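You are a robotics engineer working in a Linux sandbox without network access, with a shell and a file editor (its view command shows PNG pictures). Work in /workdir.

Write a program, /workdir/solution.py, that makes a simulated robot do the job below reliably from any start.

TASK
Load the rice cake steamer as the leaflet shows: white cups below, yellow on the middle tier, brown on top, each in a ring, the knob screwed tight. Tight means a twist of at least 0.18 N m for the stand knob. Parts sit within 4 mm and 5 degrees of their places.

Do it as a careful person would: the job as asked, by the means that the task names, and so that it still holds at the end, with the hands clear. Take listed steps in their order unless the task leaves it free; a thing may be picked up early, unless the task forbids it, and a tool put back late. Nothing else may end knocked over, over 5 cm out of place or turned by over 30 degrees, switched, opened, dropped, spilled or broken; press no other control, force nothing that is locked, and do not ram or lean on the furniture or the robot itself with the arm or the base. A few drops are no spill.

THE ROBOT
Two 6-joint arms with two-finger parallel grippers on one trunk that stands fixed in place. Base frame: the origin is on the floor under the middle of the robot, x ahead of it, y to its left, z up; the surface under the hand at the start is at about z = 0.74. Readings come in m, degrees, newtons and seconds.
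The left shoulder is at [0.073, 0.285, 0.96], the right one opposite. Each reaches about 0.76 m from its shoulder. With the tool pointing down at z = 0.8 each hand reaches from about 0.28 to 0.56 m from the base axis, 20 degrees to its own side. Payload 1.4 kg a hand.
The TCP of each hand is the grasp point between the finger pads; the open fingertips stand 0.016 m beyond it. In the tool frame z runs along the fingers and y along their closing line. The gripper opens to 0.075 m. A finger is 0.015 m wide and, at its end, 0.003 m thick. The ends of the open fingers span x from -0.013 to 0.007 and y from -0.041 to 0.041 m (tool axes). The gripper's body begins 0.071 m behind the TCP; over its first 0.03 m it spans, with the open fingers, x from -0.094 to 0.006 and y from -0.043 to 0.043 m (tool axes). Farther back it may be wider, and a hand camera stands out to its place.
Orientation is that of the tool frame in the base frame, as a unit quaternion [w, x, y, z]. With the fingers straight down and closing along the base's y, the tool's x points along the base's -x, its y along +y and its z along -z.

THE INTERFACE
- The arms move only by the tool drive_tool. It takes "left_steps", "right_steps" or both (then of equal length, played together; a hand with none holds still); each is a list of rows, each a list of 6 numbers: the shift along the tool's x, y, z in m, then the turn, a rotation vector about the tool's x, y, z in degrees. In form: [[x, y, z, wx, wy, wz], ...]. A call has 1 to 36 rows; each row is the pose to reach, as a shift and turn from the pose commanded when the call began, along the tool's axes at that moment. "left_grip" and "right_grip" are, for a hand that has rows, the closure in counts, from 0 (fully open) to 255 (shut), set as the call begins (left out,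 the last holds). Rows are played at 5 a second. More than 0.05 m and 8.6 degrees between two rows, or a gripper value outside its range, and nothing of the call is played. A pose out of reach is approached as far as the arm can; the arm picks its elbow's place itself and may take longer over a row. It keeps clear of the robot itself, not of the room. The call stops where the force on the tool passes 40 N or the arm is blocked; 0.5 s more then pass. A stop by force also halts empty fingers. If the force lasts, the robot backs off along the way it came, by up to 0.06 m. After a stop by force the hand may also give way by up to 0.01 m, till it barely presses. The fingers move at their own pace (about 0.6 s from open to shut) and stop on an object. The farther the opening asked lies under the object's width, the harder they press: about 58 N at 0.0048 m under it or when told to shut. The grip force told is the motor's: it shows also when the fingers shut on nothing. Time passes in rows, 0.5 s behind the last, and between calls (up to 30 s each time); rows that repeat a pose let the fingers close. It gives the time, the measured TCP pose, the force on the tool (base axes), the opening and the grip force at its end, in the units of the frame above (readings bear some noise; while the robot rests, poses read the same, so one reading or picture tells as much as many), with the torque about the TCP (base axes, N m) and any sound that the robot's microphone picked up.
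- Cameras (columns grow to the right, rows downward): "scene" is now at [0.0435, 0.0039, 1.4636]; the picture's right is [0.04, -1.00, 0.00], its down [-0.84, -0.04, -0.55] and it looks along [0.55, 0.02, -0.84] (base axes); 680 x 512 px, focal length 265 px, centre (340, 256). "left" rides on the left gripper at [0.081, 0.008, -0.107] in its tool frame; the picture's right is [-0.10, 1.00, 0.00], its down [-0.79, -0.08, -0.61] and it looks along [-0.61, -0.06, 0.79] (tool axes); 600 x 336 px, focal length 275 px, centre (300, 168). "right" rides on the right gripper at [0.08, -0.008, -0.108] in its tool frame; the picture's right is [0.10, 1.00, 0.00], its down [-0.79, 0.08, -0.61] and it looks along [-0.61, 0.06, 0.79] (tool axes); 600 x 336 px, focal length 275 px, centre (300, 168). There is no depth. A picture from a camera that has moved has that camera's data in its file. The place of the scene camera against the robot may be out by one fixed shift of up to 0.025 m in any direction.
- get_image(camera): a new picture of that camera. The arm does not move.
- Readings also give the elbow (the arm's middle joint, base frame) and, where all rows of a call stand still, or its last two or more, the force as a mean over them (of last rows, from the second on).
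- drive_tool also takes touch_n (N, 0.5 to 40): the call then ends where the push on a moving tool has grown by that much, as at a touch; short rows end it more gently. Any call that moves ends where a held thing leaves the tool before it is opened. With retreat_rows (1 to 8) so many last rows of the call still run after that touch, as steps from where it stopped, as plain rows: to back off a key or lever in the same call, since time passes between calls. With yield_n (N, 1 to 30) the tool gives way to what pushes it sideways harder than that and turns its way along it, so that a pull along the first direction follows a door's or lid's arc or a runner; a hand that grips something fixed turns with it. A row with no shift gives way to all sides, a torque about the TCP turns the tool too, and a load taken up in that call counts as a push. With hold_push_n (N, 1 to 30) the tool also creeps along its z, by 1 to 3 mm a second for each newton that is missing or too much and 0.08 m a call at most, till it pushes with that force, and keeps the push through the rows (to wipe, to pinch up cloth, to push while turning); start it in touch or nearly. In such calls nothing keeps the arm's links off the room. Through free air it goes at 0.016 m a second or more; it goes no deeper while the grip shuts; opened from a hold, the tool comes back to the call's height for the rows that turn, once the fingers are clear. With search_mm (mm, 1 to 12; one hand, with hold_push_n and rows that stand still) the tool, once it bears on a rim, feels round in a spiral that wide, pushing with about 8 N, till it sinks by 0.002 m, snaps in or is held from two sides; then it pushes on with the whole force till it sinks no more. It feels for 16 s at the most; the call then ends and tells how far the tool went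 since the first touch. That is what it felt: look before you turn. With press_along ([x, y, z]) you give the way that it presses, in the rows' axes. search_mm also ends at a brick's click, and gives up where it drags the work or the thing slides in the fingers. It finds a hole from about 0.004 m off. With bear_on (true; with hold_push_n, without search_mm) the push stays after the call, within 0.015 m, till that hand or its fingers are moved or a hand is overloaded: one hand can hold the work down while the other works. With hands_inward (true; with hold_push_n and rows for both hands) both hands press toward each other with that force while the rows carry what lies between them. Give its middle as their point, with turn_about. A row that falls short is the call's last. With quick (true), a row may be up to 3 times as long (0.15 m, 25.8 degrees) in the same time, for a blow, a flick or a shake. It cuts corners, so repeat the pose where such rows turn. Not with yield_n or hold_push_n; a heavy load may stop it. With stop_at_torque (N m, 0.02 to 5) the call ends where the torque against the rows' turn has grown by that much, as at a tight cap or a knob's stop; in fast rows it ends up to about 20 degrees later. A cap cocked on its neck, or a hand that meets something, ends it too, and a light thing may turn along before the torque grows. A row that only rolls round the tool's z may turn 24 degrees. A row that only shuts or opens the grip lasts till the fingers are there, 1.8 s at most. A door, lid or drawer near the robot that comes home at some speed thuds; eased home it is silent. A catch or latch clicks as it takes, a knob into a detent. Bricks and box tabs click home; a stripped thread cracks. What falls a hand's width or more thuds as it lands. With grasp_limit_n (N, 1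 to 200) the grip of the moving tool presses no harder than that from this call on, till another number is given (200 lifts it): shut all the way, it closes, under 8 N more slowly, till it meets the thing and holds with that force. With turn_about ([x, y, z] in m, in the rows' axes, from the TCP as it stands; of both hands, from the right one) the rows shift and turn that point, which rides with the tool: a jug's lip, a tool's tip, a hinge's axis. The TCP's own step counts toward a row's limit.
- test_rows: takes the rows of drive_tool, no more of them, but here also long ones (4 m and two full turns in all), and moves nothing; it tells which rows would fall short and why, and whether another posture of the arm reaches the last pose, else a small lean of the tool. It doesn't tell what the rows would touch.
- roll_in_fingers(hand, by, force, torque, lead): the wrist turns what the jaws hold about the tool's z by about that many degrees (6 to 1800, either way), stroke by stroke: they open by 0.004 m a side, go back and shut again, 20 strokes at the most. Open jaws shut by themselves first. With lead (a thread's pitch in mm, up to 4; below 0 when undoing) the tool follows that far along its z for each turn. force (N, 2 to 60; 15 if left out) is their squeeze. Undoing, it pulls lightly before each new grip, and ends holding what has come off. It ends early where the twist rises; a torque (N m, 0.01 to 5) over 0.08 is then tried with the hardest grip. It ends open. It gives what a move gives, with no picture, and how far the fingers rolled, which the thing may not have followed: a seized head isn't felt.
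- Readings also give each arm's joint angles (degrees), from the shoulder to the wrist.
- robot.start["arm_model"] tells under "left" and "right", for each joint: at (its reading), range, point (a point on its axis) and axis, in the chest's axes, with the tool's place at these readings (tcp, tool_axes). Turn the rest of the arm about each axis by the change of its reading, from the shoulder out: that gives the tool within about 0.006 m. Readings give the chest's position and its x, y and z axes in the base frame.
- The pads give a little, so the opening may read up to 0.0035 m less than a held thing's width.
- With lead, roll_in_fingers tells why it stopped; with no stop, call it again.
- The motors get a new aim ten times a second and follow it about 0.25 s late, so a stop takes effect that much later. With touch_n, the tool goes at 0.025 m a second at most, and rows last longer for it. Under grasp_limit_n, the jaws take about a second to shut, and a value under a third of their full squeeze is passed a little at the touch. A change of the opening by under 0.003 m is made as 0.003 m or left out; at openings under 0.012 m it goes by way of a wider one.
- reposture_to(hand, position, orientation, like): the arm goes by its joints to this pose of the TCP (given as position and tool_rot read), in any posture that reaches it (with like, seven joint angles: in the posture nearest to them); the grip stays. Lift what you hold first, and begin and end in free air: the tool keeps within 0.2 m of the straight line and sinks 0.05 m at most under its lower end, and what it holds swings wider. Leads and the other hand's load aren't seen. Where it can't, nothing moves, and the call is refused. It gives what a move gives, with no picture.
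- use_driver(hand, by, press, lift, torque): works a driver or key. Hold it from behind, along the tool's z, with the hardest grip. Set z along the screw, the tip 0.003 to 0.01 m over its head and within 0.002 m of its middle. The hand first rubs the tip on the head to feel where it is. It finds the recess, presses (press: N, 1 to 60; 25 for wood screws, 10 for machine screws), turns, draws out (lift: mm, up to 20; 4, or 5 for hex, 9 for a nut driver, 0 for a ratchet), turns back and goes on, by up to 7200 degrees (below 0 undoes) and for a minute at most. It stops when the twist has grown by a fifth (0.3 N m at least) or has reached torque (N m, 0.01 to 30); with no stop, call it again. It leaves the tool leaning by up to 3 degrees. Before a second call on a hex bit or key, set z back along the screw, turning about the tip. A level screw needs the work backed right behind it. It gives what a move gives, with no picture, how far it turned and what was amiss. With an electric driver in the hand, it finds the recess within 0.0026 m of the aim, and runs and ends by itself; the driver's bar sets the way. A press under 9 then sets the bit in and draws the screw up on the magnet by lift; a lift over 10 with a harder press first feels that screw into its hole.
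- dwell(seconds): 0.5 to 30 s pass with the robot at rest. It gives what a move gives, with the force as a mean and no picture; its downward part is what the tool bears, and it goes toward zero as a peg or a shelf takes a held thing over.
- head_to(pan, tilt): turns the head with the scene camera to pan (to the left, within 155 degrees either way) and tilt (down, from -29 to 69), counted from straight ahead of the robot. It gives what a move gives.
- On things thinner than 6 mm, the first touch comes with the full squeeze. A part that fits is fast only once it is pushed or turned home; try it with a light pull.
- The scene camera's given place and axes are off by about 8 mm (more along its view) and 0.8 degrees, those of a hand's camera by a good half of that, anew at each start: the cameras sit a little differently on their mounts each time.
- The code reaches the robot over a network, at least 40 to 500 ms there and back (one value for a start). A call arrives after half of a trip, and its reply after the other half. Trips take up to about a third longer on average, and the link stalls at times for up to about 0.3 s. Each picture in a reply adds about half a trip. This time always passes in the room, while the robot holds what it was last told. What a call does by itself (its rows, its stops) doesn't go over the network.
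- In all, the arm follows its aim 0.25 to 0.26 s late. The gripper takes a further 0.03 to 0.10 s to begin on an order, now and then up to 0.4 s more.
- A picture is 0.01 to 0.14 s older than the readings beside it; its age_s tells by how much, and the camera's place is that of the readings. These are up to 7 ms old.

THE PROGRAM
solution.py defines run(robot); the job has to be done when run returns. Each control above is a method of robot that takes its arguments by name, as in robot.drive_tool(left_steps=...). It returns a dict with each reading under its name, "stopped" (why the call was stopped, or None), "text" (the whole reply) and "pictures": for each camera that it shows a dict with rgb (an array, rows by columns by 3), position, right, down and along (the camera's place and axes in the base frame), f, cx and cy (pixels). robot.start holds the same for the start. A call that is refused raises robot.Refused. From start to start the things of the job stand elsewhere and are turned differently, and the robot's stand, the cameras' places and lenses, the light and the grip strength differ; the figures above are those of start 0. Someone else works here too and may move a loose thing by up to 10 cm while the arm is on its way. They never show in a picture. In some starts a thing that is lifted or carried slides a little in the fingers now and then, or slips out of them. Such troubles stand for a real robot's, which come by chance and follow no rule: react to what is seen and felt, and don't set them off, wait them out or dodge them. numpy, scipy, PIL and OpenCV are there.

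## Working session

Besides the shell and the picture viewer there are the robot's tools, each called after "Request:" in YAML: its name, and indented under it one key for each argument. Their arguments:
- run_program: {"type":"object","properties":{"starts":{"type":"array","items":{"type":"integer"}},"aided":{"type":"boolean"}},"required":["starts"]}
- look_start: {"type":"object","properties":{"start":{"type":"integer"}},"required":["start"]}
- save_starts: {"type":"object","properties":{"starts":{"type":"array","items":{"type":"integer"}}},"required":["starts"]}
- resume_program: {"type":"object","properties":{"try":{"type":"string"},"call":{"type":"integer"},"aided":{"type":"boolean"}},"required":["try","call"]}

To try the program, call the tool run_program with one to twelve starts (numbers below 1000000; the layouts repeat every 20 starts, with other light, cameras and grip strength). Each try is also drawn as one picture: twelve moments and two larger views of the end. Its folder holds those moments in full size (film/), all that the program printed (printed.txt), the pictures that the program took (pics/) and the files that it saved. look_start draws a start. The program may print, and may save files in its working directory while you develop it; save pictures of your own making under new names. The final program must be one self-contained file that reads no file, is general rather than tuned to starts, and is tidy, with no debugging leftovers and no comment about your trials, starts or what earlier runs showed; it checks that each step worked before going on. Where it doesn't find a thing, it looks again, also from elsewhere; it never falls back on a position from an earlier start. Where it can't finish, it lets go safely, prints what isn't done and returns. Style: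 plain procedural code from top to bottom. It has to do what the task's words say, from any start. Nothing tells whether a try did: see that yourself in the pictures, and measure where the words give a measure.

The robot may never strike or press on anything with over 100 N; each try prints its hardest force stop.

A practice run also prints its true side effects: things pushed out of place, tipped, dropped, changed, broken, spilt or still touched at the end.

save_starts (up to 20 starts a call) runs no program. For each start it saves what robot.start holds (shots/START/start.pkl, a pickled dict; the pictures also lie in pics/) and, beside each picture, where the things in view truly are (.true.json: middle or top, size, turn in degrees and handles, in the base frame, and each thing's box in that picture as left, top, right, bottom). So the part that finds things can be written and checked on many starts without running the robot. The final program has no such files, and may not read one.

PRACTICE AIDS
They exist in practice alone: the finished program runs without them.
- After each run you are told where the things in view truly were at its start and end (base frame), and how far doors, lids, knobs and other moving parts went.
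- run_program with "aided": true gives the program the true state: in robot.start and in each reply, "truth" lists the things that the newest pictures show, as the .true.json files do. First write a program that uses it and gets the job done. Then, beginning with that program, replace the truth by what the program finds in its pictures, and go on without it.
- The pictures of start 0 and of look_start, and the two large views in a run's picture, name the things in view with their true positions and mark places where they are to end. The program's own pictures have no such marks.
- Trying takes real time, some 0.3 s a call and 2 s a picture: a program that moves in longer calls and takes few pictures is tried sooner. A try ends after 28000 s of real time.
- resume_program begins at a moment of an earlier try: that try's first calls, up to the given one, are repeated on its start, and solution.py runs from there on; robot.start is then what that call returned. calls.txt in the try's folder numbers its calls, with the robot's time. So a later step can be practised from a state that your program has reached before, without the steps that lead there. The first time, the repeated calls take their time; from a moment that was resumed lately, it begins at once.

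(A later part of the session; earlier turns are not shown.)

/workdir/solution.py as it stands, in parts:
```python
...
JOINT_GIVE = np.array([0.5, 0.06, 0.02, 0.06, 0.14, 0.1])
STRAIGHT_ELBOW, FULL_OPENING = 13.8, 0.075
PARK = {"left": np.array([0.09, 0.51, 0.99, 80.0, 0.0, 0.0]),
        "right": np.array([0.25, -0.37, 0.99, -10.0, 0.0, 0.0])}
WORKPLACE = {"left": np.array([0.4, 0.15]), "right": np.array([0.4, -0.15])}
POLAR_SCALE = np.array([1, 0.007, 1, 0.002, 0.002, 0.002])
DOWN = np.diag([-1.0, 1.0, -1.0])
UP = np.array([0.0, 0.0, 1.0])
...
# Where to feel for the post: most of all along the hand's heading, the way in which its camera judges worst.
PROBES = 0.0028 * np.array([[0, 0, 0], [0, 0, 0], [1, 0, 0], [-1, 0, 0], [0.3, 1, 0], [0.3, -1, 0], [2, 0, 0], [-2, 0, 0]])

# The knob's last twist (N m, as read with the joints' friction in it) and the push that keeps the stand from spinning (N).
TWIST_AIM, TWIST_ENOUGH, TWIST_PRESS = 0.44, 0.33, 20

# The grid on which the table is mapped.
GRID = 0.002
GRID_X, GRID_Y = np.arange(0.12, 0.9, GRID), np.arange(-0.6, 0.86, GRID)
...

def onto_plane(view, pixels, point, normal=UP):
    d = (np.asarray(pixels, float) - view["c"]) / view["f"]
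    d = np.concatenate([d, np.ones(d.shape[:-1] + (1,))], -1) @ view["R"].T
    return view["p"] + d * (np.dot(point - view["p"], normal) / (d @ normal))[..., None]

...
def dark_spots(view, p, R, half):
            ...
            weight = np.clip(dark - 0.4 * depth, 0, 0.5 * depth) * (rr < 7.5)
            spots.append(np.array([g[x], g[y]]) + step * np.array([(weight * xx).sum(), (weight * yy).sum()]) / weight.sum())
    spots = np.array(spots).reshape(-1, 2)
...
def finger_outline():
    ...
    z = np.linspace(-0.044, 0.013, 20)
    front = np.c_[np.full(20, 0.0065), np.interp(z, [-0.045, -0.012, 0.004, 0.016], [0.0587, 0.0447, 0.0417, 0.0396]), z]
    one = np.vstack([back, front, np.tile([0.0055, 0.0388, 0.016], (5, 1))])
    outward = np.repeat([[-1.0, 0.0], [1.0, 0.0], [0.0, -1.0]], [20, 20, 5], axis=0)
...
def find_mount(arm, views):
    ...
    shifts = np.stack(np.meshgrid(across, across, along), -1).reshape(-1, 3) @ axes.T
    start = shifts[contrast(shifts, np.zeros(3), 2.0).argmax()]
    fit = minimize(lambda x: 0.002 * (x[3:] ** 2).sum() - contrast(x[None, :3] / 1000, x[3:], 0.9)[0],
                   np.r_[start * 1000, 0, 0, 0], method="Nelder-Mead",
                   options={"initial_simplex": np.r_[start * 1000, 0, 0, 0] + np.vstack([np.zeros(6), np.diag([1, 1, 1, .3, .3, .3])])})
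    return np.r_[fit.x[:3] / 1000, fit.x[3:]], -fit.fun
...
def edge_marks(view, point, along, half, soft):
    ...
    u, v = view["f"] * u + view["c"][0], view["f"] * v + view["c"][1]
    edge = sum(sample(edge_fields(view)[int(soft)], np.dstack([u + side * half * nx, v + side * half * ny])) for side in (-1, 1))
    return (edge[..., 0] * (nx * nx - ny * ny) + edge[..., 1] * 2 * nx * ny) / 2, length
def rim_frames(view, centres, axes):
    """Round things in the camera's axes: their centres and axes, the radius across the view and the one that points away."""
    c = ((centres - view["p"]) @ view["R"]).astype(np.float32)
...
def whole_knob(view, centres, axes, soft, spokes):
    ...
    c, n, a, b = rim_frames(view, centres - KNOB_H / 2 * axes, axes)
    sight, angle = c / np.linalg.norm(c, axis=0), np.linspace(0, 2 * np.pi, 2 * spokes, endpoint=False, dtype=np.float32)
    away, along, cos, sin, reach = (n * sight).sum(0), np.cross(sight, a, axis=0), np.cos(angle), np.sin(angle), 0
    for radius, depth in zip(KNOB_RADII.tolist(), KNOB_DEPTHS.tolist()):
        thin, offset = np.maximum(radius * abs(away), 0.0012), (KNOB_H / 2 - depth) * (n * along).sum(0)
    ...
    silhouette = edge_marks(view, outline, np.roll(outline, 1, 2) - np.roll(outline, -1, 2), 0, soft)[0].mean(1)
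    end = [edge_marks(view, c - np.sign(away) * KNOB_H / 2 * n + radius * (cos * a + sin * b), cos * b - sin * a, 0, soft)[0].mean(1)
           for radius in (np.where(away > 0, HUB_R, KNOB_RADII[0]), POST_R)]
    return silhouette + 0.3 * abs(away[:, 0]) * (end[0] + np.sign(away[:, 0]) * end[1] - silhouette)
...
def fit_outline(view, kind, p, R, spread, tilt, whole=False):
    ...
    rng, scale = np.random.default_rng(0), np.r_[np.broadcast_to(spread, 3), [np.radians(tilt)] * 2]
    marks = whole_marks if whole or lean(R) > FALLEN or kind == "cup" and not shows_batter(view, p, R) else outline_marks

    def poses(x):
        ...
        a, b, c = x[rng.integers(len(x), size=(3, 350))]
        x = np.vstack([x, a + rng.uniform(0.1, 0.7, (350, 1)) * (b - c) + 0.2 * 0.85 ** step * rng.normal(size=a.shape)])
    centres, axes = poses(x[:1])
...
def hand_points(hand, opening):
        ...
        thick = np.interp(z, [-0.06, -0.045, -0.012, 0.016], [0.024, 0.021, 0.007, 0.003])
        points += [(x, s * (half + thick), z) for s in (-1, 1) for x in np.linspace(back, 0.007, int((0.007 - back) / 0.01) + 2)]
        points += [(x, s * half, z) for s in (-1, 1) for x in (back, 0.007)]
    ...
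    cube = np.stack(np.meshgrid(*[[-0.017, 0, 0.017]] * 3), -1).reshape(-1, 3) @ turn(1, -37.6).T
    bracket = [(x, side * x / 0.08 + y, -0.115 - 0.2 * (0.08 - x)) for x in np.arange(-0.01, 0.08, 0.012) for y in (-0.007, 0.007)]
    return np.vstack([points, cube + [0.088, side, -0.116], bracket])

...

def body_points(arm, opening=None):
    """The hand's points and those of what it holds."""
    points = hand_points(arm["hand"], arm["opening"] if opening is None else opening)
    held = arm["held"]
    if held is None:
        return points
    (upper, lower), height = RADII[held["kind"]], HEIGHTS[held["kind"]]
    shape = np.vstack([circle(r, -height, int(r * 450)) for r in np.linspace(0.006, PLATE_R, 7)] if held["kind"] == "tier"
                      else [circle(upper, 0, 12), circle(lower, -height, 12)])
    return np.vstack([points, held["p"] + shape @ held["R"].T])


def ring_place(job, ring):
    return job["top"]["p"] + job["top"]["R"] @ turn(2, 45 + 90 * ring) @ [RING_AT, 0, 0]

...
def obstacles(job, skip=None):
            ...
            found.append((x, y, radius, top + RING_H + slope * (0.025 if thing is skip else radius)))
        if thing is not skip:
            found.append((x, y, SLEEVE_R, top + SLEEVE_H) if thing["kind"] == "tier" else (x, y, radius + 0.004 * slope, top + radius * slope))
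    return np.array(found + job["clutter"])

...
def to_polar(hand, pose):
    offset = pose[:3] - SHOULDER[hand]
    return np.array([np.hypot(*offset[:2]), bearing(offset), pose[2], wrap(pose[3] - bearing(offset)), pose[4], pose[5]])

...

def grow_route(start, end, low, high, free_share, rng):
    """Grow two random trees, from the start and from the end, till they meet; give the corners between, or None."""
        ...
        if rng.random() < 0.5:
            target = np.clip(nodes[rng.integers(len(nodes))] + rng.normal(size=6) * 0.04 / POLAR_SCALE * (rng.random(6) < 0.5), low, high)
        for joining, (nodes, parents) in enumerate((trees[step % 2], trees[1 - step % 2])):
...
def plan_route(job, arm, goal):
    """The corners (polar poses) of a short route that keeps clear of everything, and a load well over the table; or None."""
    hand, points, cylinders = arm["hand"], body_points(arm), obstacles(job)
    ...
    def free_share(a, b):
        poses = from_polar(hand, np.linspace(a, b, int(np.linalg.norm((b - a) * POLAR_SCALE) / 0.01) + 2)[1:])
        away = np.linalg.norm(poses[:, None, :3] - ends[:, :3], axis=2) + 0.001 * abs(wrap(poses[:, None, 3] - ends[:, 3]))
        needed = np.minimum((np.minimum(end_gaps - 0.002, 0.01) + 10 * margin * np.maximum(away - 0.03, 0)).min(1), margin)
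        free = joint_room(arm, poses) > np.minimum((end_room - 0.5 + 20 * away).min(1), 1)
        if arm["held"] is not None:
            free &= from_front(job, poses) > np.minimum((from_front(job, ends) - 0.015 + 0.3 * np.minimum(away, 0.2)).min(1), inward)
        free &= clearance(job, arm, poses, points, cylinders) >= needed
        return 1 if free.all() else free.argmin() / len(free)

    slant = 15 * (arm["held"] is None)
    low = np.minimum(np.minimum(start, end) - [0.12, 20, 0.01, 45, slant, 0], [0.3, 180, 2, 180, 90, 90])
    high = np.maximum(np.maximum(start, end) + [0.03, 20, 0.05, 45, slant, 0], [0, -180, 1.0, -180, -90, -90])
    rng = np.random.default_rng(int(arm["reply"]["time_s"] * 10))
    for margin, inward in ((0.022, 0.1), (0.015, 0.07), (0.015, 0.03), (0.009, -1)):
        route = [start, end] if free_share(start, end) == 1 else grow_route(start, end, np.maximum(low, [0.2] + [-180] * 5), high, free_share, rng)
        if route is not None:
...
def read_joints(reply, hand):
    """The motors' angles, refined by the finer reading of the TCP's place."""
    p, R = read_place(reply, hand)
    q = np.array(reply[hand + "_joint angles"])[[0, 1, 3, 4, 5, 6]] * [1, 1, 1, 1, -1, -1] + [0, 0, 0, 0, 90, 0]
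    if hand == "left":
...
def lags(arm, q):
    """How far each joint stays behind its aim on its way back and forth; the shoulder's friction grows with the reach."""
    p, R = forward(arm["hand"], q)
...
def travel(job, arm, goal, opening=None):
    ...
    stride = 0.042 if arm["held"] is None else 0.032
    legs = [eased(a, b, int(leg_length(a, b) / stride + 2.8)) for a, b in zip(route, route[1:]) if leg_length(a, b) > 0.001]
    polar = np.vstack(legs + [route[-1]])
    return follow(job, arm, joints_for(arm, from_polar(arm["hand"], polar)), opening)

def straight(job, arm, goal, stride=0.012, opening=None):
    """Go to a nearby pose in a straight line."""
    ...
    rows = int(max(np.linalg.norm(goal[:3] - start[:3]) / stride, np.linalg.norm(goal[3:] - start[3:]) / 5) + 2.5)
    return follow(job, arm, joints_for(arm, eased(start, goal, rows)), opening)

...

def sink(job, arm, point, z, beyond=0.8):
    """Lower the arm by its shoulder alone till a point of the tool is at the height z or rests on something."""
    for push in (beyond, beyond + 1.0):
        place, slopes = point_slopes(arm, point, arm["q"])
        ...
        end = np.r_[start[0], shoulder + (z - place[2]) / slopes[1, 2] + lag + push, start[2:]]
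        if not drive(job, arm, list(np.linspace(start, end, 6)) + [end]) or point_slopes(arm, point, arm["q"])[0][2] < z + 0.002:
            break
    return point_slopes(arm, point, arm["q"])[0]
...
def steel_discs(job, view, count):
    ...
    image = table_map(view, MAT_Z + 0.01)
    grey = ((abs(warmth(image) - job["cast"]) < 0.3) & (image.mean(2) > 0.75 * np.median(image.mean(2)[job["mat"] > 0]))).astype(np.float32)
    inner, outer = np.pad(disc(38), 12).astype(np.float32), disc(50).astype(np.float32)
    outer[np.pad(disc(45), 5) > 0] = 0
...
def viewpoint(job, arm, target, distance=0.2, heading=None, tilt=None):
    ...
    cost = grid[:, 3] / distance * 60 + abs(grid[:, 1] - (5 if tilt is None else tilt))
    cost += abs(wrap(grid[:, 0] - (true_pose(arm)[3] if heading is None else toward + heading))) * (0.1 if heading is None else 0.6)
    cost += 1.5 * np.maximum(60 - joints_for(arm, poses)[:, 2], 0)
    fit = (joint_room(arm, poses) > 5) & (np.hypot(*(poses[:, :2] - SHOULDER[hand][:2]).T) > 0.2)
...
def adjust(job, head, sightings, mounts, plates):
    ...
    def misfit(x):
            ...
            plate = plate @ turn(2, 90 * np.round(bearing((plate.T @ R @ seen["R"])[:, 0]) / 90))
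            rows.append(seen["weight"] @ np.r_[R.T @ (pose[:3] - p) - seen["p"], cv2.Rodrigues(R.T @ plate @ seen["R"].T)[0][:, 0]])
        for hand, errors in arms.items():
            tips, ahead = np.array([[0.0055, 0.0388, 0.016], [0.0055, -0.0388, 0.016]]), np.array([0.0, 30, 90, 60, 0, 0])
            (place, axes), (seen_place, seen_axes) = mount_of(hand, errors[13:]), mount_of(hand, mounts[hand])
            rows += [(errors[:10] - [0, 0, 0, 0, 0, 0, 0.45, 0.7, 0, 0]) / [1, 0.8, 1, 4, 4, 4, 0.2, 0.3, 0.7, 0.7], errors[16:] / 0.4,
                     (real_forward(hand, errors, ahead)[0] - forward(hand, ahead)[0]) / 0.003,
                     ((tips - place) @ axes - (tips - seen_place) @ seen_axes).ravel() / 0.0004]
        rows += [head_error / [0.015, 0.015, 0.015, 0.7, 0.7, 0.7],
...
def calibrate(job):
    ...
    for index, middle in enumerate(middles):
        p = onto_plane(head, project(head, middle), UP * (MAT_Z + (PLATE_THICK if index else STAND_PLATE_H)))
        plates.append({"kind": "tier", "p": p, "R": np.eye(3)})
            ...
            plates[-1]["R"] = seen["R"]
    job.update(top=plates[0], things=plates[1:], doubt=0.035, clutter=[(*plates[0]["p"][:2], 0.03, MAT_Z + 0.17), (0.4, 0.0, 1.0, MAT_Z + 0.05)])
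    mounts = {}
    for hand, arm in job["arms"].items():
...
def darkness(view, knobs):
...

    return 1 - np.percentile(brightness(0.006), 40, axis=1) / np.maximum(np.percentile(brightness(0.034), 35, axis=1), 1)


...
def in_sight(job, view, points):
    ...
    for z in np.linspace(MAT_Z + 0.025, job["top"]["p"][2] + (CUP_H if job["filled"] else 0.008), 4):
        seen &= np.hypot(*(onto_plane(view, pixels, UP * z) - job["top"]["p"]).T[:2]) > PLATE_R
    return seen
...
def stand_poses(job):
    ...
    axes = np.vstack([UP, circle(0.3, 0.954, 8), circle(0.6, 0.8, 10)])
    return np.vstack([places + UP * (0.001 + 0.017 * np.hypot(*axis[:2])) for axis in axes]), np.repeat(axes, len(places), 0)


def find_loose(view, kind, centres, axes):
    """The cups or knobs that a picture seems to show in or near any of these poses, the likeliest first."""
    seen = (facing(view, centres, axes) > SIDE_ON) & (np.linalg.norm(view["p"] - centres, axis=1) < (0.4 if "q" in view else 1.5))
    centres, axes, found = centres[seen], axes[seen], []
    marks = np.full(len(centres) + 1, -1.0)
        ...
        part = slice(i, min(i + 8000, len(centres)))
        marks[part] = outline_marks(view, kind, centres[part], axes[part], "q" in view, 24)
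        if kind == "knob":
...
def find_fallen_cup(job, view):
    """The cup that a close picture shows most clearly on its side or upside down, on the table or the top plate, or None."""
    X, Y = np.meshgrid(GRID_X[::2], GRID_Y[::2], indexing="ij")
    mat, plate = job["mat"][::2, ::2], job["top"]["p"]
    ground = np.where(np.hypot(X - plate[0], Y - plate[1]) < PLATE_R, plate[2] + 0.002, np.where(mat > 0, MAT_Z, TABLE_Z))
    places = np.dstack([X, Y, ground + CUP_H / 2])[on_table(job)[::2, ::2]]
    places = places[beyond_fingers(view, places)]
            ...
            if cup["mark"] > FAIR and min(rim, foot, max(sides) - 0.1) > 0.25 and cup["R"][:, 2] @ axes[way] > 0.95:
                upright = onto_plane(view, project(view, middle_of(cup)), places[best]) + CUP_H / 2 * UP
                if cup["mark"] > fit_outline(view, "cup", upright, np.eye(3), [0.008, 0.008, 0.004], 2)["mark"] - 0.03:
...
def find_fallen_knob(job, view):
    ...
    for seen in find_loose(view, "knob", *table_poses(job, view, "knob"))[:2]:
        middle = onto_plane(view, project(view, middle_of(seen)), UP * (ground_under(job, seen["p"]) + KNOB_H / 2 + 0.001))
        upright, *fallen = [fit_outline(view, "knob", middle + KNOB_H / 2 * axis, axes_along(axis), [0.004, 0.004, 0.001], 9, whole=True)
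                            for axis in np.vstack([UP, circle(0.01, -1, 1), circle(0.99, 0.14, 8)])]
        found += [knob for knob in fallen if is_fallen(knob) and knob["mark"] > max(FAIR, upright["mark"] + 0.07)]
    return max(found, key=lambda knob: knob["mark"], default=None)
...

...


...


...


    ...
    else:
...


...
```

```bash
cd /workdir; rm -rf tmp/parts_pretidy; cp -r parts tmp/parts_pretidy; cp solution.py tmp/pretidy.py; cat dev/ed.py; cat > tmp/p.py <<'EOF'
import glob
def sub(old,new):
    hits=[f for f in sorted(glob.glob('/workdir/parts/*.py')) if old in open(f).read()]
    assert len(hits)==1 and open(hits[0]).read().count(old)==1,(old,hits)
    s=open(hits[0]).read(); open(hits[0],'w').write(s.replace(old,new))
sub('''np.array([[0, 0, 0], [0, 0, 0], [1, 0, 0], [-1, 0, 0], [0.3, 1, 0], [0.3, -1, 0], [2, 0, 0], [-2, 0, 0]])''',
'''np.array([[0, 0, 0], [0, 0, 0], [1, 0, 0], [-1, 0, 0],
                            [0.3, 1, 0], [0.3, -1, 0], [2, 0, 0], [-2, 0, 0]])''')
sub('''# The knob's last twist (N m, as read with the joints' friction in it) and the push that keeps the stand from spinning (N).''',
'''# The knob's last twist (N m, read with the joints' friction in it) and the push that keeps the stand still (N).''')
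sub('''            spots.append(np.array([g[x], g[y]]) + step * np.array([(weight * xx).sum(), (weight * yy).sum()]) / weight.sum())''',
'''            spots.append(g[[x, y]] + step * np.array([(weight * xx).sum(), (weight * yy).sum()]) / weight.sum())''')
sub('''    front = np.c_[np.full(20, 0.0065), np.interp(z, [-0.045, -0.012, 0.004, 0.016], [0.0587, 0.0447, 0.0417, 0.0396]), z]
    one = np.vstack([back, front, np.tile([0.0055, 0.0388, 0.016], (5, 1))])''',
'''    outside = np.interp(z, [-0.045, -0.012, 0.004, 0.016], [0.0587, 0.0447, 0.0417, 0.0396])
    one = np.vstack([back, np.c_[np.full(20, 0.0065), outside, z], np.tile(FINGERTIPS[0], (5, 1))])''')
sub('''STRAIGHT_ELBOW, FULL_OPENING = 13.8, 0.075
''','''STRAIGHT_ELBOW, FULL_OPENING = 13.8, 0.075
FINGERTIPS = np.array([[0.0055, 0.0388, 0.016], [0.0055, -0.0388, 0.016]])
# What an arm's errors are likely to be: six joint offsets, two sags and the two tilts of its foot.
USUAL_ERRORS = np.array([0, 0, 0, 0, 0, 0, 0.45, 0.7, 0, 0])
ERROR_SPREADS = np.array([1, 0.8, 1, 4, 4, 4, 0.2, 0.3, 0.7, 0.7])
''')
sub('''    start = shifts[contrast(shifts, np.zeros(3), 2.0).argmax()]
    fit = minimize(lambda x: 0.002 * (x[3:] ** 2).sum() - contrast(x[None, :3] / 1000, x[3:], 0.9)[0],
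                   np.r_[start * 1000, 0, 0, 0], method="Nelder-Mead",
                   options={"initial_simplex": np.r_[start * 1000, 0, 0, 0] + np.vstack([np.zeros(6), np.diag([1, 1, 1, .3, .3, .3])])})''',
'''    start = np.r_[1000 * shifts[contrast(shifts, np.zeros(3), 2.0).argmax()], 0, 0, 0]
    simplex = start + np.vstack([np.zeros(6), np.diag([1, 1, 1, 0.3, 0.3, 0.3])])
    fit = minimize(lambda x: 0.002 * (x[3:] ** 2).sum() - contrast(x[None, :3] / 1000, x[3:], 0.9)[0],
                   start, method="Nelder-Mead", options={"initial_simplex": simplex})''')
sub('''    edge = sum(sample(edge_fields(view)[int(soft)], np.dstack([u + side * half * nx, v + side * half * ny])) for side in (-1, 1))''',
'''    field = edge_fields(view)[int(soft)]
    edge = sum(sample(field, np.dstack([u + side * half * nx, v + side * half * ny])) for side in (-1, 1))''')
sub('''"""Round things in the camera's axes: their centres and axes, the radius across the view and the one that points away."""''',
'''"""Round things in the camera's axes: their centres and axes, the radius across the view and the one along it."""''')
sub('''    sight, angle = c / np.linalg.norm(c, axis=0), np.linspace(0, 2 * np.pi, 2 * spokes, endpoint=False, dtype=np.float32)
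    away, along, cos, sin, reach = (n * sight).sum(0), np.cross(sight, a, axis=0), np.cos(angle), np.sin(angle), 0
''','''    angle = np.linspace(0, 2 * np.pi, 2 * spokes, endpoint=False, dtype=np.float32)
    sight, cos, sin = c / np.linalg.norm(c, axis=0), np.cos(angle), np.sin(angle)
    away, along, reach = (n * sight).sum(0), np.cross(sight, a, axis=0), 0
''')
sub('''    end = [edge_marks(view, c - np.sign(away) * KNOB_H / 2 * n + radius * (cos * a + sin * b), cos * b - sin * a, 0, soft)[0].mean(1)
''','''    face = c - np.sign(away) * KNOB_H / 2 * n
    end = [edge_marks(view, face + radius * (cos * a + sin * b), cos * b - sin * a, 0, soft)[0].mean(1)
''')
sub('''    marks = whole_marks if whole or lean(R) > FALLEN or kind == "cup" and not shows_batter(view, p, R) else outline_marks
''','''    whole = whole or lean(R) > FALLEN or kind == "cup" and not shows_batter(view, p, R)
    marks = whole_marks if whole else outline_marks
''')
sub('''        x = np.vstack([x, a + rng.uniform(0.1, 0.7, (350, 1)) * (b - c) + 0.2 * 0.85 ** step * rng.normal(size=a.shape)])''',
'''        bred = a + rng.uniform(0.1, 0.7, (350, 1)) * (b - c)
        x = np.vstack([x, bred + 0.2 * 0.85 ** step * rng.normal(size=a.shape)])''')
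sub('''        points += [(x, s * (half + thick), z) for s in (-1, 1) for x in np.linspace(back, 0.007, int((0.007 - back) / 0.01) + 2)]''',
'''        xs = np.linspace(back, 0.007, int((0.007 - back) / 0.01) + 2)
        points += [(x, s * (half + thick), z) for s in (-1, 1) for x in xs]''')
sub('''    bracket = [(x, side * x / 0.08 + y, -0.115 - 0.2 * (0.08 - x)) for x in np.arange(-0.01, 0.08, 0.012) for y in (-0.007, 0.007)]''',
'''    bracket = [(x, side * x / 0.08 + y, -0.115 - 0.2 * (0.08 - x))
               for x in np.arange(-0.01, 0.08, 0.012) for y in (-0.007, 0.007)]''')
sub('''def body_points(arm, opening=None):''','''def body_points(arm):''')
sub('''    points = hand_points(arm["hand"], arm["opening"] if opening is None else opening)
    held = arm["held"]
''','''    points, held = hand_points(arm["hand"], arm["opening"]), arm["held"]
''')
sub('''    shape = np.vstack([circle(r, -height, int(r * 450)) for r in np.linspace(0.006, PLATE_R, 7)] if held["kind"] == "tier"
                      else [circle(upper, 0, 12), circle(lower, -height, 12)])
''','''    if held["kind"] == "tier":
        shape = np.vstack([circle(r, -height, int(r * 450)) for r in np.linspace(0.006, PLATE_R, 7)])
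    else:
        shape = np.vstack([circle(upper, 0, 12), circle(lower, -height, 12)])
''')
sub('''        if thing is not skip:
            found.append((x, y, SLEEVE_R, top + SLEEVE_H) if thing["kind"] == "tier" else (x, y, radius + 0.004 * slope, top + radius * slope))
''','''            found += [(x, y, SLEEVE_R, top + SLEEVE_H)] * (thing is not skip)
        elif thing is not skip:
            found.append((x, y, radius + 0.004 * slope, top + radius * slope))
''')
sub('''    return np.array([np.hypot(*offset[:2]), bearing(offset), pose[2], wrap(pose[3] - bearing(offset)), pose[4], pose[5]])''',
'''    return np.r_[np.hypot(*offset[:2]), bearing(offset), pose[2], wrap(pose[3] - bearing(offset)), pose[4:]]''')
sub('''            target = np.clip(nodes[rng.integers(len(nodes))] + rng.normal(size=6) * 0.04 / POLAR_SCALE * (rng.random(6) < 0.5), low, high)''',
'''            node = nodes[rng.integers(len(nodes))]
            target = np.clip(node + rng.normal(size=6) * 0.04 / POLAR_SCALE * (rng.random(6) < 0.5), low, high)''')
sub('''"""The corners (polar poses) of a short route that keeps clear of everything, and a load well over the table; or None."""''',
'''"""The corners (polar poses) of a short, clear route that keeps a load well over the table, or None."""''')
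sub('''        away = np.linalg.norm(poses[:, None, :3] - ends[:, :3], axis=2) + 0.001 * abs(wrap(poses[:, None, 3] - ends[:, 3]))
        needed = np.minimum((np.minimum(end_gaps - 0.002, 0.01) + 10 * margin * np.maximum(away - 0.03, 0)).min(1), margin)
''','''        away = np.linalg.norm(poses[:, None, :3] - ends[:, :3], axis=2)
        away += 0.001 * abs(wrap(poses[:, None, 3] - ends[:, 3]))
        needed = (np.minimum(end_gaps - 0.002, 0.01) + 10 * margin * np.maximum(away - 0.03, 0)).min(1)
''')
sub('''            free &= from_front(job, poses) > np.minimum((from_front(job, ends) - 0.015 + 0.3 * np.minimum(away, 0.2)).min(1), inward)
        free &= clearance(job, arm, poses, points, cylinders) >= needed
''','''            depth = (from_front(job, ends) - 0.015 + 0.3 * np.minimum(away, 0.2)).min(1)
            free &= from_front(job, poses) > np.minimum(depth, inward)
        free &= clearance(job, arm, poses, points, cylinders) >= np.minimum(needed, margin)
''')
sub('''    low = np.minimum(np.minimum(start, end) - [0.12, 20, 0.01, 45, slant, 0], [0.3, 180, 2, 180, 90, 90])
''','''    low = np.clip(np.minimum(start, end) - [0.12, 20, 0.01, 45, slant, 0], [0.2] + [-180] * 5, [0.3, 180, 2, 180, 90, 90])
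''')
sub('''    low = np.clip(np.minimum(start, end) - [0.12, 20, 0.01, 45, slant, 0], [0.2] + [-180] * 5, [0.3, 180, 2, 180, 90, 90])
''','''    low = np.minimum(start, end) - [0.12, 20, 0.01, 45, slant, 0]
    low = np.clip(low, [0.2, -180, -180, -180, -180, -180], [0.3, 180, 2, 180, 90, 90])
''')
sub('''grow_route(start, end, np.maximum(low, [0.2] + [-180] * 5), high, free_share, rng)''','''grow_route(start, end, low, high, free_share, rng)''')
sub('''"""How far each joint stays behind its aim on its way back and forth; the shoulder's friction grows with the reach."""''',
'''"""How far each joint stays behind its aim, back and forth; the shoulder's friction grows with the reach."""''')
sub('''    legs = [eased(a, b, int(leg_length(a, b) / stride + 2.8)) for a, b in zip(route, route[1:]) if leg_length(a, b) > 0.001]''',
'''    legs = [eased(a, b, int(leg_length(a, b) / stride + 2.8))
            for a, b in zip(route, route[1:]) if leg_length(a, b) > 0.001]''')
sub('''def sink(job, arm, point, z, beyond=0.8):''','''def sink(job, arm, point, z):''')
sub('''    for push in (beyond, beyond + 1.0):''','''    for push in (0.8, 1.8):''')
sub('''        if not drive(job, arm, list(np.linspace(start, end, 6)) + [end]) or point_slopes(arm, point, arm["q"])[0][2] < z + 0.002:
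''','''        done = drive(job, arm, list(np.linspace(start, end, 6)) + [end])
        if not done or point_slopes(arm, point, arm["q"])[0][2] < z + 0.002:
''')
sub('''def straight(job, arm, goal, stride=0.012, opening=None):''','''def straight(job, arm, goal, stride=0.012):''')
sub('''joints_for(arm, eased(start, goal, rows)), opening)''','''joints_for(arm, eased(start, goal, rows)))''')
sub('''def onto_plane(view, pixels, point, normal=UP):
''','''def onto_plane(view, pixels, z):
    """The points at the height z that these pixels show."""
''')
sub('''    return view["p"] + d * (np.dot(point - view["p"], normal) / (d @ normal))[..., None]''','''    return view["p"] + d * (z - view["p"][2]) / d[..., 2:]''')
sub('''onto_plane(head, project(head, middle), UP * (MAT_Z + (PLATE_THICK if index else STAND_PLATE_H)))''','''onto_plane(head, project(head, middle), MAT_Z + (PLATE_THICK if index else STAND_PLATE_H))''')
sub('''onto_plane(view, pixels, UP * z)''','''onto_plane(view, pixels, z)''')
sub('''onto_plane(view, project(view, middle_of(cup)), places[best])''','''onto_plane(view, project(view, middle_of(cup)), places[best, 2])''')
sub('''onto_plane(view, project(view, middle), UP * (ground_under(job, middle) + height))''','''onto_plane(view, project(view, middle), ground_under(job, middle) + height)''')
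sub('''        middle = onto_plane(view, project(view, middle_of(seen)), UP * (ground_under(job, seen["p"]) + KNOB_H / 2 + 0.001))
        upright, *fallen = [fit_outline(view, "knob", middle + KNOB_H / 2 * axis, axes_along(axis), [0.004, 0.004, 0.001], 9, whole=True)
                            for axis in np.vstack([UP, circle(0.01, -1, 1), circle(0.99, 0.14, 8)])]
''','''        middle = onto_plane(view, project(view, middle_of(seen)), ground_under(job, seen["p"]) + KNOB_H / 2 + 0.001)
        upright, *fallen = [fit_outline(view, "knob", middle + KNOB_H / 2 * axis, axes_along(axis),
                                        [0.004, 0.004, 0.001], 9, whole=True)
                            for axis in np.vstack([UP, circle(0.01, -1, 1), circle(0.99, 0.14, 8)])]
''')
sub('''    grey = ((abs(warmth(image) - job["cast"]) < 0.3) & (image.mean(2) > 0.75 * np.median(image.mean(2)[job["mat"] > 0]))).astype(np.float32)
''','''    bright = image.mean(2) > 0.75 * np.median(image.mean(2)[job["mat"] > 0])
    grey = ((abs(warmth(image) - job["cast"]) < 0.3) & bright).astype(np.float32)
''')
sub('''    cost += abs(wrap(grid[:, 0] - (true_pose(arm)[3] if heading is None else toward + heading))) * (0.1 if heading is None else 0.6)
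''','''    wanted, weight = (true_pose(arm)[3], 0.1) if heading is None else (toward + heading, 0.6)
    cost += weight * abs(wrap(grid[:, 0] - wanted))
''')
sub('''            rows.append(seen["weight"] @ np.r_[R.T @ (pose[:3] - p) - seen["p"], cv2.Rodrigues(R.T @ plate @ seen["R"].T)[0][:, 0]])
''','''            twist = cv2.Rodrigues(R.T @ plate @ seen["R"].T)[0][:, 0]
            rows.append(seen["weight"] @ np.r_[R.T @ (pose[:3] - p) - seen["p"], twist])
''')
sub('''            tips, ahead = np.array([[0.0055, 0.0388, 0.016], [0.0055, -0.0388, 0.016]]), np.array([0.0, 30, 90, 60, 0, 0])
''','''            ahead = np.array([0.0, 30, 90, 60, 0, 0])
''')
sub('''(errors[:10] - [0, 0, 0, 0, 0, 0, 0.45, 0.7, 0, 0]) / [1, 0.8, 1, 4, 4, 4, 0.2, 0.3, 0.7, 0.7], errors''','''(errors[:10] - USUAL_ERRORS) / ERROR_SPREADS, errors''')
sub('''((tips - place) @ axes - (tips - seen_place) @ seen_axes)''','''((FINGERTIPS - place) @ axes - (FINGERTIPS - seen_place) @ seen_axes)''')
sub('''doubt=0.035, clutter=[(*plates[0]["p"][:2], 0.03, MAT_Z + 0.17), (0.4, 0.0, 1.0, MAT_Z + 0.05)])''',
'''doubt=0.035,
               clutter=[(*plates[0]["p"][:2], 0.03, MAT_Z + 0.17), ANY_LOOSE_THING])''')
sub('''surveys=job["surveys"] + 1, clutter=[(0.4, 0.0, 1.0, MAT_Z + 0.05)])''','''surveys=job["surveys"] + 1, clutter=[ANY_LOOSE_THING])''')
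sub('''# The grid on which the table is mapped.
''','''# Room to keep out of, as cylinders (x, y, radius, top), while it is not known where things stand.
ANY_LOOSE_THING, ANYTHING = (0.4, 0.0, 1.0, MAT_Z + 0.05), (0.4, 0.0, 1.0, POST_TOP + 0.021)

# The grid on which the table is mapped.
''')
sub('''    return 1 - np.percentile(brightness(0.006), 40, axis=1) / np.maximum(np.percentile(brightness(0.034), 35, axis=1), 1)
''','''    inside, around = np.percentile(brightness(0.006), 40, axis=1), np.percentile(brightness(0.034), 35, axis=1)
    return 1 - inside / np.maximum(around, 1)
''')
sub('''    return np.vstack([places + UP * (0.001 + 0.017 * np.hypot(*axis[:2])) for axis in axes]), np.repeat(axes, len(places), 0)
''','''    centres = np.vstack([places + UP * (0.001 + 0.017 * np.hypot(*axis[:2])) for axis in axes])
    return centres, np.repeat(axes, len(places), 0)
''')
sub('''    seen = (facing(view, centres, axes) > SIDE_ON) & (np.linalg.norm(view["p"] - centres, axis=1) < (0.4 if "q" in view else 1.5))
''','''    from_hand = "q" in view
    seen = facing(view, centres, axes) > SIDE_ON
    seen &= np.linalg.norm(view["p"] - centres, axis=1) < (0.4 if from_hand else 1.5)
''')
sub('''axes[part], "q" in view, 24)''','''axes[part], from_hand, 24)''')
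sub('''"""The cup that a close picture shows most clearly on its side or upside down, on the table or the top plate, or None."""''',
'''"""The clearest cup on its side or upside down in a close picture, on the table or the top plate, or None."""''')
sub('''    ground = np.where(np.hypot(X - plate[0], Y - plate[1]) < PLATE_R, plate[2] + 0.002, np.where(mat > 0, MAT_Z, TABLE_Z))
''','''    ground = np.where(mat > 0, MAT_Z, TABLE_Z)
    ground[np.hypot(X - plate[0], Y - plate[1]) < PLATE_R] = plate[2] + 0.002
''')
sub('''            near = [thing for thing in job["things"] if thing["kind"] != "tier" and flat_distance(thing["p"], seen["p"]) < 0.035]
''','''            near = [thing for thing in job["things"]
                    if thing["kind"] != "tier" and flat_distance(thing["p"], seen["p"]) < 0.035]
''')
sub('''"""List a tier that a close picture shows near a place, flat or leaning on something, unless it is listed already."""''',
'''"""List a tier that a close picture shows near a place, flat or leaning on something, if it is not listed yet."""''')
sub('''        seen = find_plate(view, np.r_[place[:2], MAT_Z + height], reach=reach, spread=[0.05, 0.05, 0.01], tilt=tilt, least=9)
        if seen and seen["p"][2] < MAT_Z + height + 0.015 and all(flat_distance(seen["p"], plate["p"]) > 0.1 for plate in [job["top"]] + loose(job, "tier")):
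            job["things"].append({"kind": "tier", "p": seen["p"], "R": seen["R"]})
''','''        seen = find_plate(view, np.r_[place[:2], MAT_Z + height], np.eye(3), reach, [0.05, 0.05, 0.01], tilt, least=9)
        low = seen and seen["p"][2] < MAT_Z + height + 0.015
        if low and apart(seen["p"], [job["top"]] + loose(job, "tier"), 0.1):
            job["things"].append({"kind": "tier", "p": seen["p"], "R": seen["R"]})
''')
sub('''def is_fallen(thing):''','''def apart(place, things, gap):
    return all(flat_distance(place, thing["p"]) > gap for thing in things)


def is_fallen(thing):''')
sub('''"""Places all over the mat and along its edges: those near a given place first, or else those beyond the other cups."""''',
'''"""Places all over the mat and along its edges: first those near a given place, or else beyond the other cups."""''')
sub('''    middle = np.mean([thing["p"] for thing in job["things"] if thing["kind"] != "tier"] or [job["top"]["p"]], 0) + [0.2, 0, 0]
    return sorted(np.c_[X[near], Y[near], np.full(near.sum(), MAT_Z + 0.02)], key=lambda p: flat_distance(p, (first + [middle])[0]))
''','''    others = [thing["p"] for thing in job["things"] if thing["kind"] != "tier"] or [job["top"]["p"]]
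    start = first[0] if first else np.mean(others, 0) + [0.2, 0, 0]
    return sorted(np.c_[X[near], Y[near], np.full(near.sum(), MAT_Z + 0.02)], key=lambda p: flat_distance(p, start))
''')
sub('''        if seen and abs(seen["p"][2] - top["p"][2]) < 0.006 and (seen["holes"] >= 9 or abs(bearing((top["R"].T @ seen["R"])[:, 0])) < 3):
''','''        level = seen and abs(seen["p"][2] - top["p"][2]) < 0.006
        if level and (seen["holes"] >= 9 or abs(bearing((top["R"].T @ seen["R"])[:, 0])) < 3):
''')
sub('''[thing for thing in former if all(flat_distance(thing["p"], other["p"]) > 0.025 for other in job["things"])]''','''[thing for thing in former if apart(thing["p"], job["things"], 0.025)]''')
sub('''    kept = [tier for tier in loose(job, "tier") if any(flat_distance(p, tier["p"]) < 0.02 for p in discs) and not tier.get("lost")]
''','''    kept = [tier for tier in loose(job, "tier")
            if any(flat_distance(p, tier["p"]) < 0.02 for p in discs) and not tier.get("lost")]
''')
sub('''    likely = [p for p in discs * ("tier" in missing(job)) if all(flat_distance(p, tier["p"]) > 0.025 for tier in loose(job, "tier"))]
''','''    likely = [p for p in discs if "tier" in missing(job) and apart(p, loose(job, "tier"), 0.025)]
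''')
sub('''"""As rate_poses, but marked down: an awkward hand, a camera over the robot's own base, a pose like one that has failed."""''',
'''"""As rate_poses, but marked down: an awkward hand, a camera over the robot's base, a pose like a failed one."""''')
sub('''"""The best angles to grip a thing across its width however it lies, so that the hand can right it, and their mark."""''',
'''"""The best angles to grip a thing across its width however it lies, so as to right it, and their mark."""''')
sub('''"""The best angles to grip a lying thing round its middle at any heading, from end to end if need be, and their mark."""
    poses, marks = grip_table(job, arm, grip_place(dict(thing, grip=-HEIGHTS[thing["kind"]] / 2)), OPENINGS[thing["kind"]], thing)
''','''"""The best angles to grip a lying thing round its middle, from end to end if need be, and their mark."""
    middle = grip_place(dict(thing, grip=-HEIGHTS[thing["kind"]] / 2))
    poses, marks = grip_table(job, arm, middle, OPENINGS[thing["kind"]], thing)
''')
sub('''    takes = {(hand, i): best_grips(job, arms[hand], grip_place(thing), kind, thing) for hand in HANDS for i, thing in enumerate(things)}
    leaves = {(hand, name): best_grips(job, arms[hand], standing_grip(kind, seat), kind, lift=0.035) for hand in HANDS for name, seat in seats.items()}
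''','''    takes = {(hand, i): best_grips(job, arms[hand], grip_place(thing), kind, thing)
             for hand in HANDS for i, thing in enumerate(things)}
    leaves = {(hand, name): best_grips(job, arms[hand], standing_grip(kind, seat), kind, lift=0.035)
              for hand in HANDS for name, seat in seats.items()}
''')
sub('''                options.append((min(mark, onward) + 0.2 * (mark + onward), (arms[hand], things[i], first, last, None, spot)))
''','''                worth = min(mark, onward) + 0.2 * (mark + onward)
                options.append((worth, (arms[hand], things[i], first, last, None, spot)))
''')
sub('''    if held is not None and (squeeze < 2 or abs(arm["opening"] - WIDTHS[held["kind"]]) > (0.022 if "grip" in held else 0.005)):
        job["things"].append(dict(held, p=np.r_[held_place(arm)[0][:2], MAT_Z + HEIGHTS[held["kind"]]], R=np.eye(3), lost=True))
        job["dropped"].add(held["kind"])
        arm["held"], job["stale"] = None, True
    return arm["held"] is not None
''','''    if held is None:
        return False
    if squeeze >= 2 and abs(arm["opening"] - WIDTHS[held["kind"]]) <= (0.022 if "grip" in held else 0.005):
        return True
    below = np.r_[held_place(arm)[0][:2], MAT_Z + HEIGHTS[held["kind"]]]
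    job["things"].append(dict(held, p=below, R=np.eye(3), lost=True))
    job["dropped"].add(held["kind"])
    arm["held"], job["stale"] = None, True
    return False
''')
sub('''        seen = fit_outline(view, thing["kind"], thing["p"], thing["R"], [spread, spread, min(spread, 0.003 + tilt / 4000)], tilt)
''','''        spreads = [spread, spread, min(spread, 0.003 + tilt / 4000)]
        seen = fit_outline(view, thing["kind"], thing["p"], thing["R"], spreads, tilt)
''')
sub('''    return batter_colour(view, thing) in (None, thing["colour"]) and (fallen is None or flat_distance(fallen["p"], thing["p"]) > 0.03)
''','''    stands = fallen is None or flat_distance(fallen["p"], thing["p"]) > 0.03
    return stands and batter_colour(view, thing) in (None, thing["colour"])
''')
sub('''    poses = np.array([pose_at(target, pose_of(target, from_rotvec(share * correction) @ R)[3:], point) for share in np.linspace(1, 0, 9)])
''','''    poses = np.array([pose_at(target, pose_of(target, from_rotvec(share * correction) @ R)[3:], point)
                      for share in np.linspace(1, 0, 9)])
''')
sub('''    if not travel(job, arm, raised(pose, HOVER + edge / 2)) or not straight(job, arm, raised(pose, edge + 0.006)) or not holding(job, arm):
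''','''    arrived = travel(job, arm, raised(pose, HOVER + edge / 2)) and straight(job, arm, raised(pose, edge + 0.006))
    if not arrived or not holding(job, arm):
''')
sub('''    rest = np.interp(np.degrees(np.arccos(np.clip(axes[..., 2], -1, 1))), [0, 25, FALLEN, 100, 125], [0, 25, 80, 80, 180])
''','''    leans = np.degrees(np.arccos(np.clip(axes[..., 2], -1, 1)))
    rest = np.interp(leans, [0, 25, FALLEN, 100, 125], [0, 25, 80, 80, 180])
''')
sub('''            worth = np.minimum(marks, 0.5) - lean_left(arm, poses, marks) / 50 - abs(wrap(poses[..., 3] - here[3])) / 2000
''','''            worth = np.minimum(marks, 0.5) - lean_left(arm, poses, marks) / 50
            worth -= abs(wrap(poses[..., 3] - here[3])) / 2000
''')
sub('''        freed, move = best_hand(dict(job, things=[other for other in job["things"] if other is not cup]), thing)[2], best_hand(job, cup)
''','''        without = dict(job, things=[other for other in job["things"] if other is not cup])
        freed, move = best_hand(without, thing)[2], best_hand(job, cup)
''')
sub('''        if point_slopes(arm, foot, arm["q"])[0][2] > seat[2] + 0.007 and trim(job, arm, foot, seat + UP * 0.0035, 0.001, True):
''','''        over_ring = point_slopes(arm, foot, arm["q"])[0][2] > seat[2] + 0.007
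        if over_ring and trim(job, arm, foot, seat + UP * 0.0035, 0.001, True):
''')
sub('''"""Whether a picture shows a cup flat in this ring; None where it cannot tell. A perched cup counts as loose again."""''',
'''"""Whether a picture shows a cup flat in this ring; None where it cannot tell. A perched cup is loose again."""''')
sub('''            view = look_at(job, np.mean([ring_place(job, ring) for ring in rings], 0) + UP * CUP_H / 2, 0.21, heading, 10)
''','''            middle = np.mean([ring_place(job, ring) for ring in rings], 0)
            view = look_at(job, middle + UP * CUP_H / 2, 0.21, heading, 10)
''')
sub('''    return {"robot": robot, "arms": {hand: new_arm(robot.start, hand) for hand in HANDS}, "head_error": np.zeros(6),
            "top": {"p": np.array([2.0, 0.0, MAT_Z]), "R": np.eye(3)}, "level": 0, "filled": [], "things": [],
            "stale": True, "surveys": 0, "failures": [], "dropped": set(), "clutter": [(0.4, 0.0, 1.0, 0.93)], "back": np.full(len(GRID_Y), 0.6),
            "front": (1, 0.2), "wall": -0.62, "doubt": 0.035}
''','''    """What is known of the job. Till the table has been seen, the arms keep high and close to the robot."""
    return {"robot": robot, "arms": {hand: new_arm(robot.start, hand) for hand in HANDS}, "head_error": np.zeros(6),
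            "top": {"p": np.array([2.0, 0.0, MAT_Z]), "R": np.eye(3)}, "level": 0, "filled": [], "things": [],
            "stale": True, "surveys": 0, "failures": [], "dropped": set(), "clutter": [ANYTHING], "doubt": 0.035,
            "back": np.full(len(GRID_Y), 0.6), "front": (1, 0.2), "wall": -0.62}
''')
sub('''    print("Not done: " + ", ".join(name for name, _ in steps) if steps else "The steamer is loaded and its knob is tight.")
''','''    if steps:
        print("Not done:", ", ".join(name for name, _ in steps))
    else:
        print("The steamer is loaded and its knob is tight.")
''')
sub('''    p, R = read_place(reply, hand)
    q = np.array(reply[hand + "_joint angles"])''','''    p = np.array(reply[hand + "_position"])
    q = np.array(reply[hand + "_joint angles"])''')
EOF
python3 tmp/p.py; grep -n "read_place\|onto_plane" parts/* dev/wrap.py dev/spy1.py dev/spy2.py dev/cap.py; ./build.sh; awk 'length>120 {print NR": "$0}' solution.py; cat dev/spy1.py dev/spy2.py dev/cap.py dev/wrap.py
```

```text
def sub(f,a,b):
    f='/workdir/parts/'+f+'.py' if '/' not in f else f
    s=open(f).read();assert s.count(a)==1,(f,a,s.count(a));open(f,'w').write(s.replace(a,b))
def cut(f,a,b,new):
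    """replace from a up to (not including) b; b=None: to the end"""
    f='/workdir/parts/'+f+'.py';s=open(f).read();assert s.count(a)==1,(f,a,s.count(a));i=s.index(a)
    j=len(s) if b is None else s.index(b,i+1);open(f,'w').write(s[:i]+new+s[j:])
parts/20_cam.py:19:def onto_plane(view, pixels, z):
parts/40_move.py:3:def read_place(reply, hand):
parts/50_calib.py:153:        p = onto_plane(head, project(head, middle), MAT_Z + (PLATE_THICK if index else STAND_PLATE_H))
parts/55_find.py:49:        seen &= np.hypot(*(onto_plane(view, pixels, z) - job["top"]["p"]).T[:2]) > PLATE_R
parts/55_find.py:136:                upright = onto_plane(view, project(view, middle_of(cup)), places[best, 2]) + CUP_H / 2 * UP
parts/55_find.py:146:        middle = onto_plane(view, project(view, middle_of(seen)), ground_under(job, seen["p"]) + KNOB_H / 2 + 0.001)
parts/70_cups.py:105:    middle = onto_plane(view, project(view, middle), ground_under(job, middle) + height)
_spy('adjust',lambda a,k,r:'n=%d max=%.1f med=%.1f'%(len(r),r.max(),np.median(r)))
_spy('travel',lambda a,k,r:None if r else 'FAILED %s'%a[2])
def _mm(x): return (np.asarray(x)*1000).round(1)
_spy('survey',lambda a,k,r:'%s n=%d missing %s'%(r,len(a[0]['things']),missing(a[0])))
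_spy('plan_move',lambda a,k,r:'%s'%(r and '%s %s %s take %s leave %s ring %s'%(r[0]['hand'],r[1].get('colour') or 'knob',r[1]['p'].round(3),r[2][:2].round(),r[3][:2].round(),r[4])))
_spy('plan_tier',lambda a,k,r:'%s'%(r and '%s %s take %s leave %s'%(r[0]['hand'],r[1]['p'].round(3),r[2][:2].round(),r[3][:2].round())))
for _n in ('plan_stroke','tighten','screw_down','knob_is_home','find_stand','feel_for_post','slide_down','fill_rings','calibrate'): _spy(_n,lambda a,k,r:'%s'%(r,))
def _wrapn(name,before,show):
    f=globals()[name]
    def g(*a,**k):
        b=before(*a,**k);r=f(*a,**k);s=show(b,a,r)
        if s is not None: print('  [%d] %s %s'%(len(_LOG),name,s))
        return r
    globals()[name]=g
_wrapn('trim',lambda job,arm,p,t,tol,s=False:(len(_LOG),landing(arm,p,arm['q'],t[2] if s else None)-t,point_slopes(arm,p,arm['q'])[0][2]-t[2]),
       lambda b,a,r:'%s n=%d from %s z %.1f to %s'%(r,len(_LOG)-b[0],_mm(b[1][:2]),1000*b[2],_mm(landing(a[1],a[2],a[1]['q'],a[3][2] if len(a)>5 else None)-a[3])[:2]))
_wrapn('sink',lambda job,arm,p,z,*a:(len(_LOG),landing(arm,p,arm['q'],z)),lambda b,a,r:'n=%d off %s'%(len(_LOG)-b[0],_mm(r-b[1])))
_wrapn('see_top',lambda job,*a:dict(job['top']),lambda b,a,r:'%s %s %.1f'%(r,_mm(a[0]['top']['p']-b['p']),bearing((b['R'].T@a[0]['top']['R'])[:,0])))
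_FIT=[]
_spy('fit_outline',lambda a,k,r:_FIT.append(r))
_spy('find_plate',lambda a,k,r:_FIT.append(dict(r,mark=r['holes']) if r else dict(p=a[1],R=np.eye(3),mark=0)))
_wrapn('see_again',lambda v,t,*s,**k:t['p'].copy(),lambda b,a,r:'%s %s %.2f %s lean %.1f'%('held' if len(a)>3 else '',r,_FIT[-1]['mark'],_mm(_FIT[-1]['p']-b),lean(_FIT[-1]['R'])))
_spy('straight',lambda a,k,r:None if r and np.linalg.norm(true_pose(a[1])[:3]-a[2][:3])<0.006 else '%s off %s room %.1f'%(r,_mm(true_pose(a[1])[:3]-a[2][:3]),joint_room(a[1],true_pose(a[1]))))
_spy('check_ring',lambda a,k,r:'%s %.2f %s lean %.1f'%(r,_FIT[-1]['mark'],_mm(_FIT[-1]['p']-ring_place(a[0],a[2])-UP*CUP_H),lean(_FIT[-1]['R'])))
for _n in ('take','put_in_ring'): _spy(_n,lambda a,k,r:None if r else 'FAILED')
_spy('notice',lambda a,k,r:'fresh %s missing %s'%([(t.get('colour'),t['p'].round(3)[:2]) for t in a[0]['things'][-1:]],missing(a[0])) if r else None)
for _n in ('find_fallen_cup','find_fallen_knob'): _spy(_n,lambda a,k,r:r and '%.2f %s dir %.0f lean %.0f'%(r['mark'],middle_of(r).round(3),bearing(r['R'][:,2]),lean(r['R'])))
_spy('crosswise_grip',lambda a,k,r:'%s -> %s %.3f'%(a[1]['hand'],r[0].round(),r[1]))
_spy('righting_grip',lambda a,k,r:'%s %s lean %.0f -> %s %.2f'%(a[1]['hand'],a[2]['p'].round(3),lean(a[2]['R']),r[0].round(),r[1]))
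best_hand.__defaults__=(righting_grip,)
_wrapn('set_down',lambda job,arm,spot,ang:lean(axes_of(np.r_[0,0,0,ang])@arm['held']['R']),lambda b,a,r:'%s %s lean %.0f'%(a[2].round(3),a[3].round(),b))
_CAP=3200
_tr0=take_readings
def take_readings(job,reply):
    _tr0(job,reply)
    if reply['time_s']>_CAP: raise SystemError('time cap')
def _stepsave(name):
    f=globals()[name]
    def g(job):
        print(' STEP %s t=%.0f call %d'%(name,job['arms']['left']['reply']['time_s'],len(_LOG)))
        _pk.dump({**{k:v for k,v in job.items() if k!='robot'},'arms':{h:dict(a,reply={k:v for k,v in a['reply'].items() if k!='pictures'}) for h,a in job['arms'].items()}},open('state_%d.pkl'%len(_LOG),'wb'))
        return f(job)
    globals()[name]=g
for _n in ('fill_rings','add_tier','fit_knob'): _stepsave(_n)

# ======================= development wrapper =======================
import pickle as _pk, time as _tm, types as _ty, traceback as _tb
_LOG=[]
_print=print
_DBG=open('debug.txt','w')
def print(*a):
    _print(*a,file=_DBG,flush=True)
    if not str(a[0]).startswith(' '): _print(*a)
_main=run
def _spy(name,show):
    f=globals()[name]
    def g(*a,**k):
        t=_tm.process_time();r=f(*a,**k);s=show(a,k,r)
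        if s is not None: print('  [%d] %s %s (%.1fs)'%(len(_LOG),name,s,_tm.process_time()-t))
        return r
    globals()[name]=g
def _state(job):
    d={k:v for k,v in job.items() if k not in('robot','mat')}
    d['arms']={h:{k:v for k,v in a.items() if k!='reply'} for h,a in job['arms'].items()}
    return _pk.dumps(d)
_JOB=[]
_nj=new_job
def new_job(robot):
    _JOB.append(_nj(robot));return _JOB[-1]
def _proxy(robot):
    P=_ty.SimpleNamespace(start=robot.start,Refused=robot.Refused)
    def mk(n):
        def f(**k):
            r=getattr(robot,n)(**k)
            _LOG.append((n,k,r,_state(_JOB[-1]) if _JOB and n=='get_image' else None))
            if n!='get_image':
                x=[l for l in r['text'].split('\n') if not l.startswith(('left_','right_','time_s','chest','head pan')) and 'joints allow' not in l]
                if x or r['stopped']: print('  [%d] %s'%(len(_LOG),n),r['stopped'],x)
            return r
        return f
    for n in ('drive_tool','get_image','reposture_to','head_to','dwell','test_rows','roll_in_fingers'): setattr(P,n,mk(n))
    return P
np.set_printoptions(precision=4,suppress=True,linewidth=170)
def run(robot):
    try: (globals().get('dev_main') or _main)(_proxy(robot))
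    except Exception: print(_tb.format_exc()[-900:])
    finally: _pk.dump(dict(start=robot.start,log=_LOG,end=_state(_JOB[-1]) if _JOB else None,mat=_JOB[-1].get('mat') if _JOB else None),open('log.pkl','wb'))
def _save(job,name='state.pkl'):
    d={k:v for k,v in job.items() if k!='robot'}
    d['arms']={h:dict(a,reply={k:v for k,v in a['reply'].items() if k!='pictures'}) for h,a in job['arms'].items()}
    _pk.dump(d,open('state_%d.pkl'%len(_LOG),'wb'));print('saved at call',len(_LOG))
def _restore(robot,path):
    job=_pk.load(open(path,'rb'));job['robot']=robot;_JOB.append(job);return job
```

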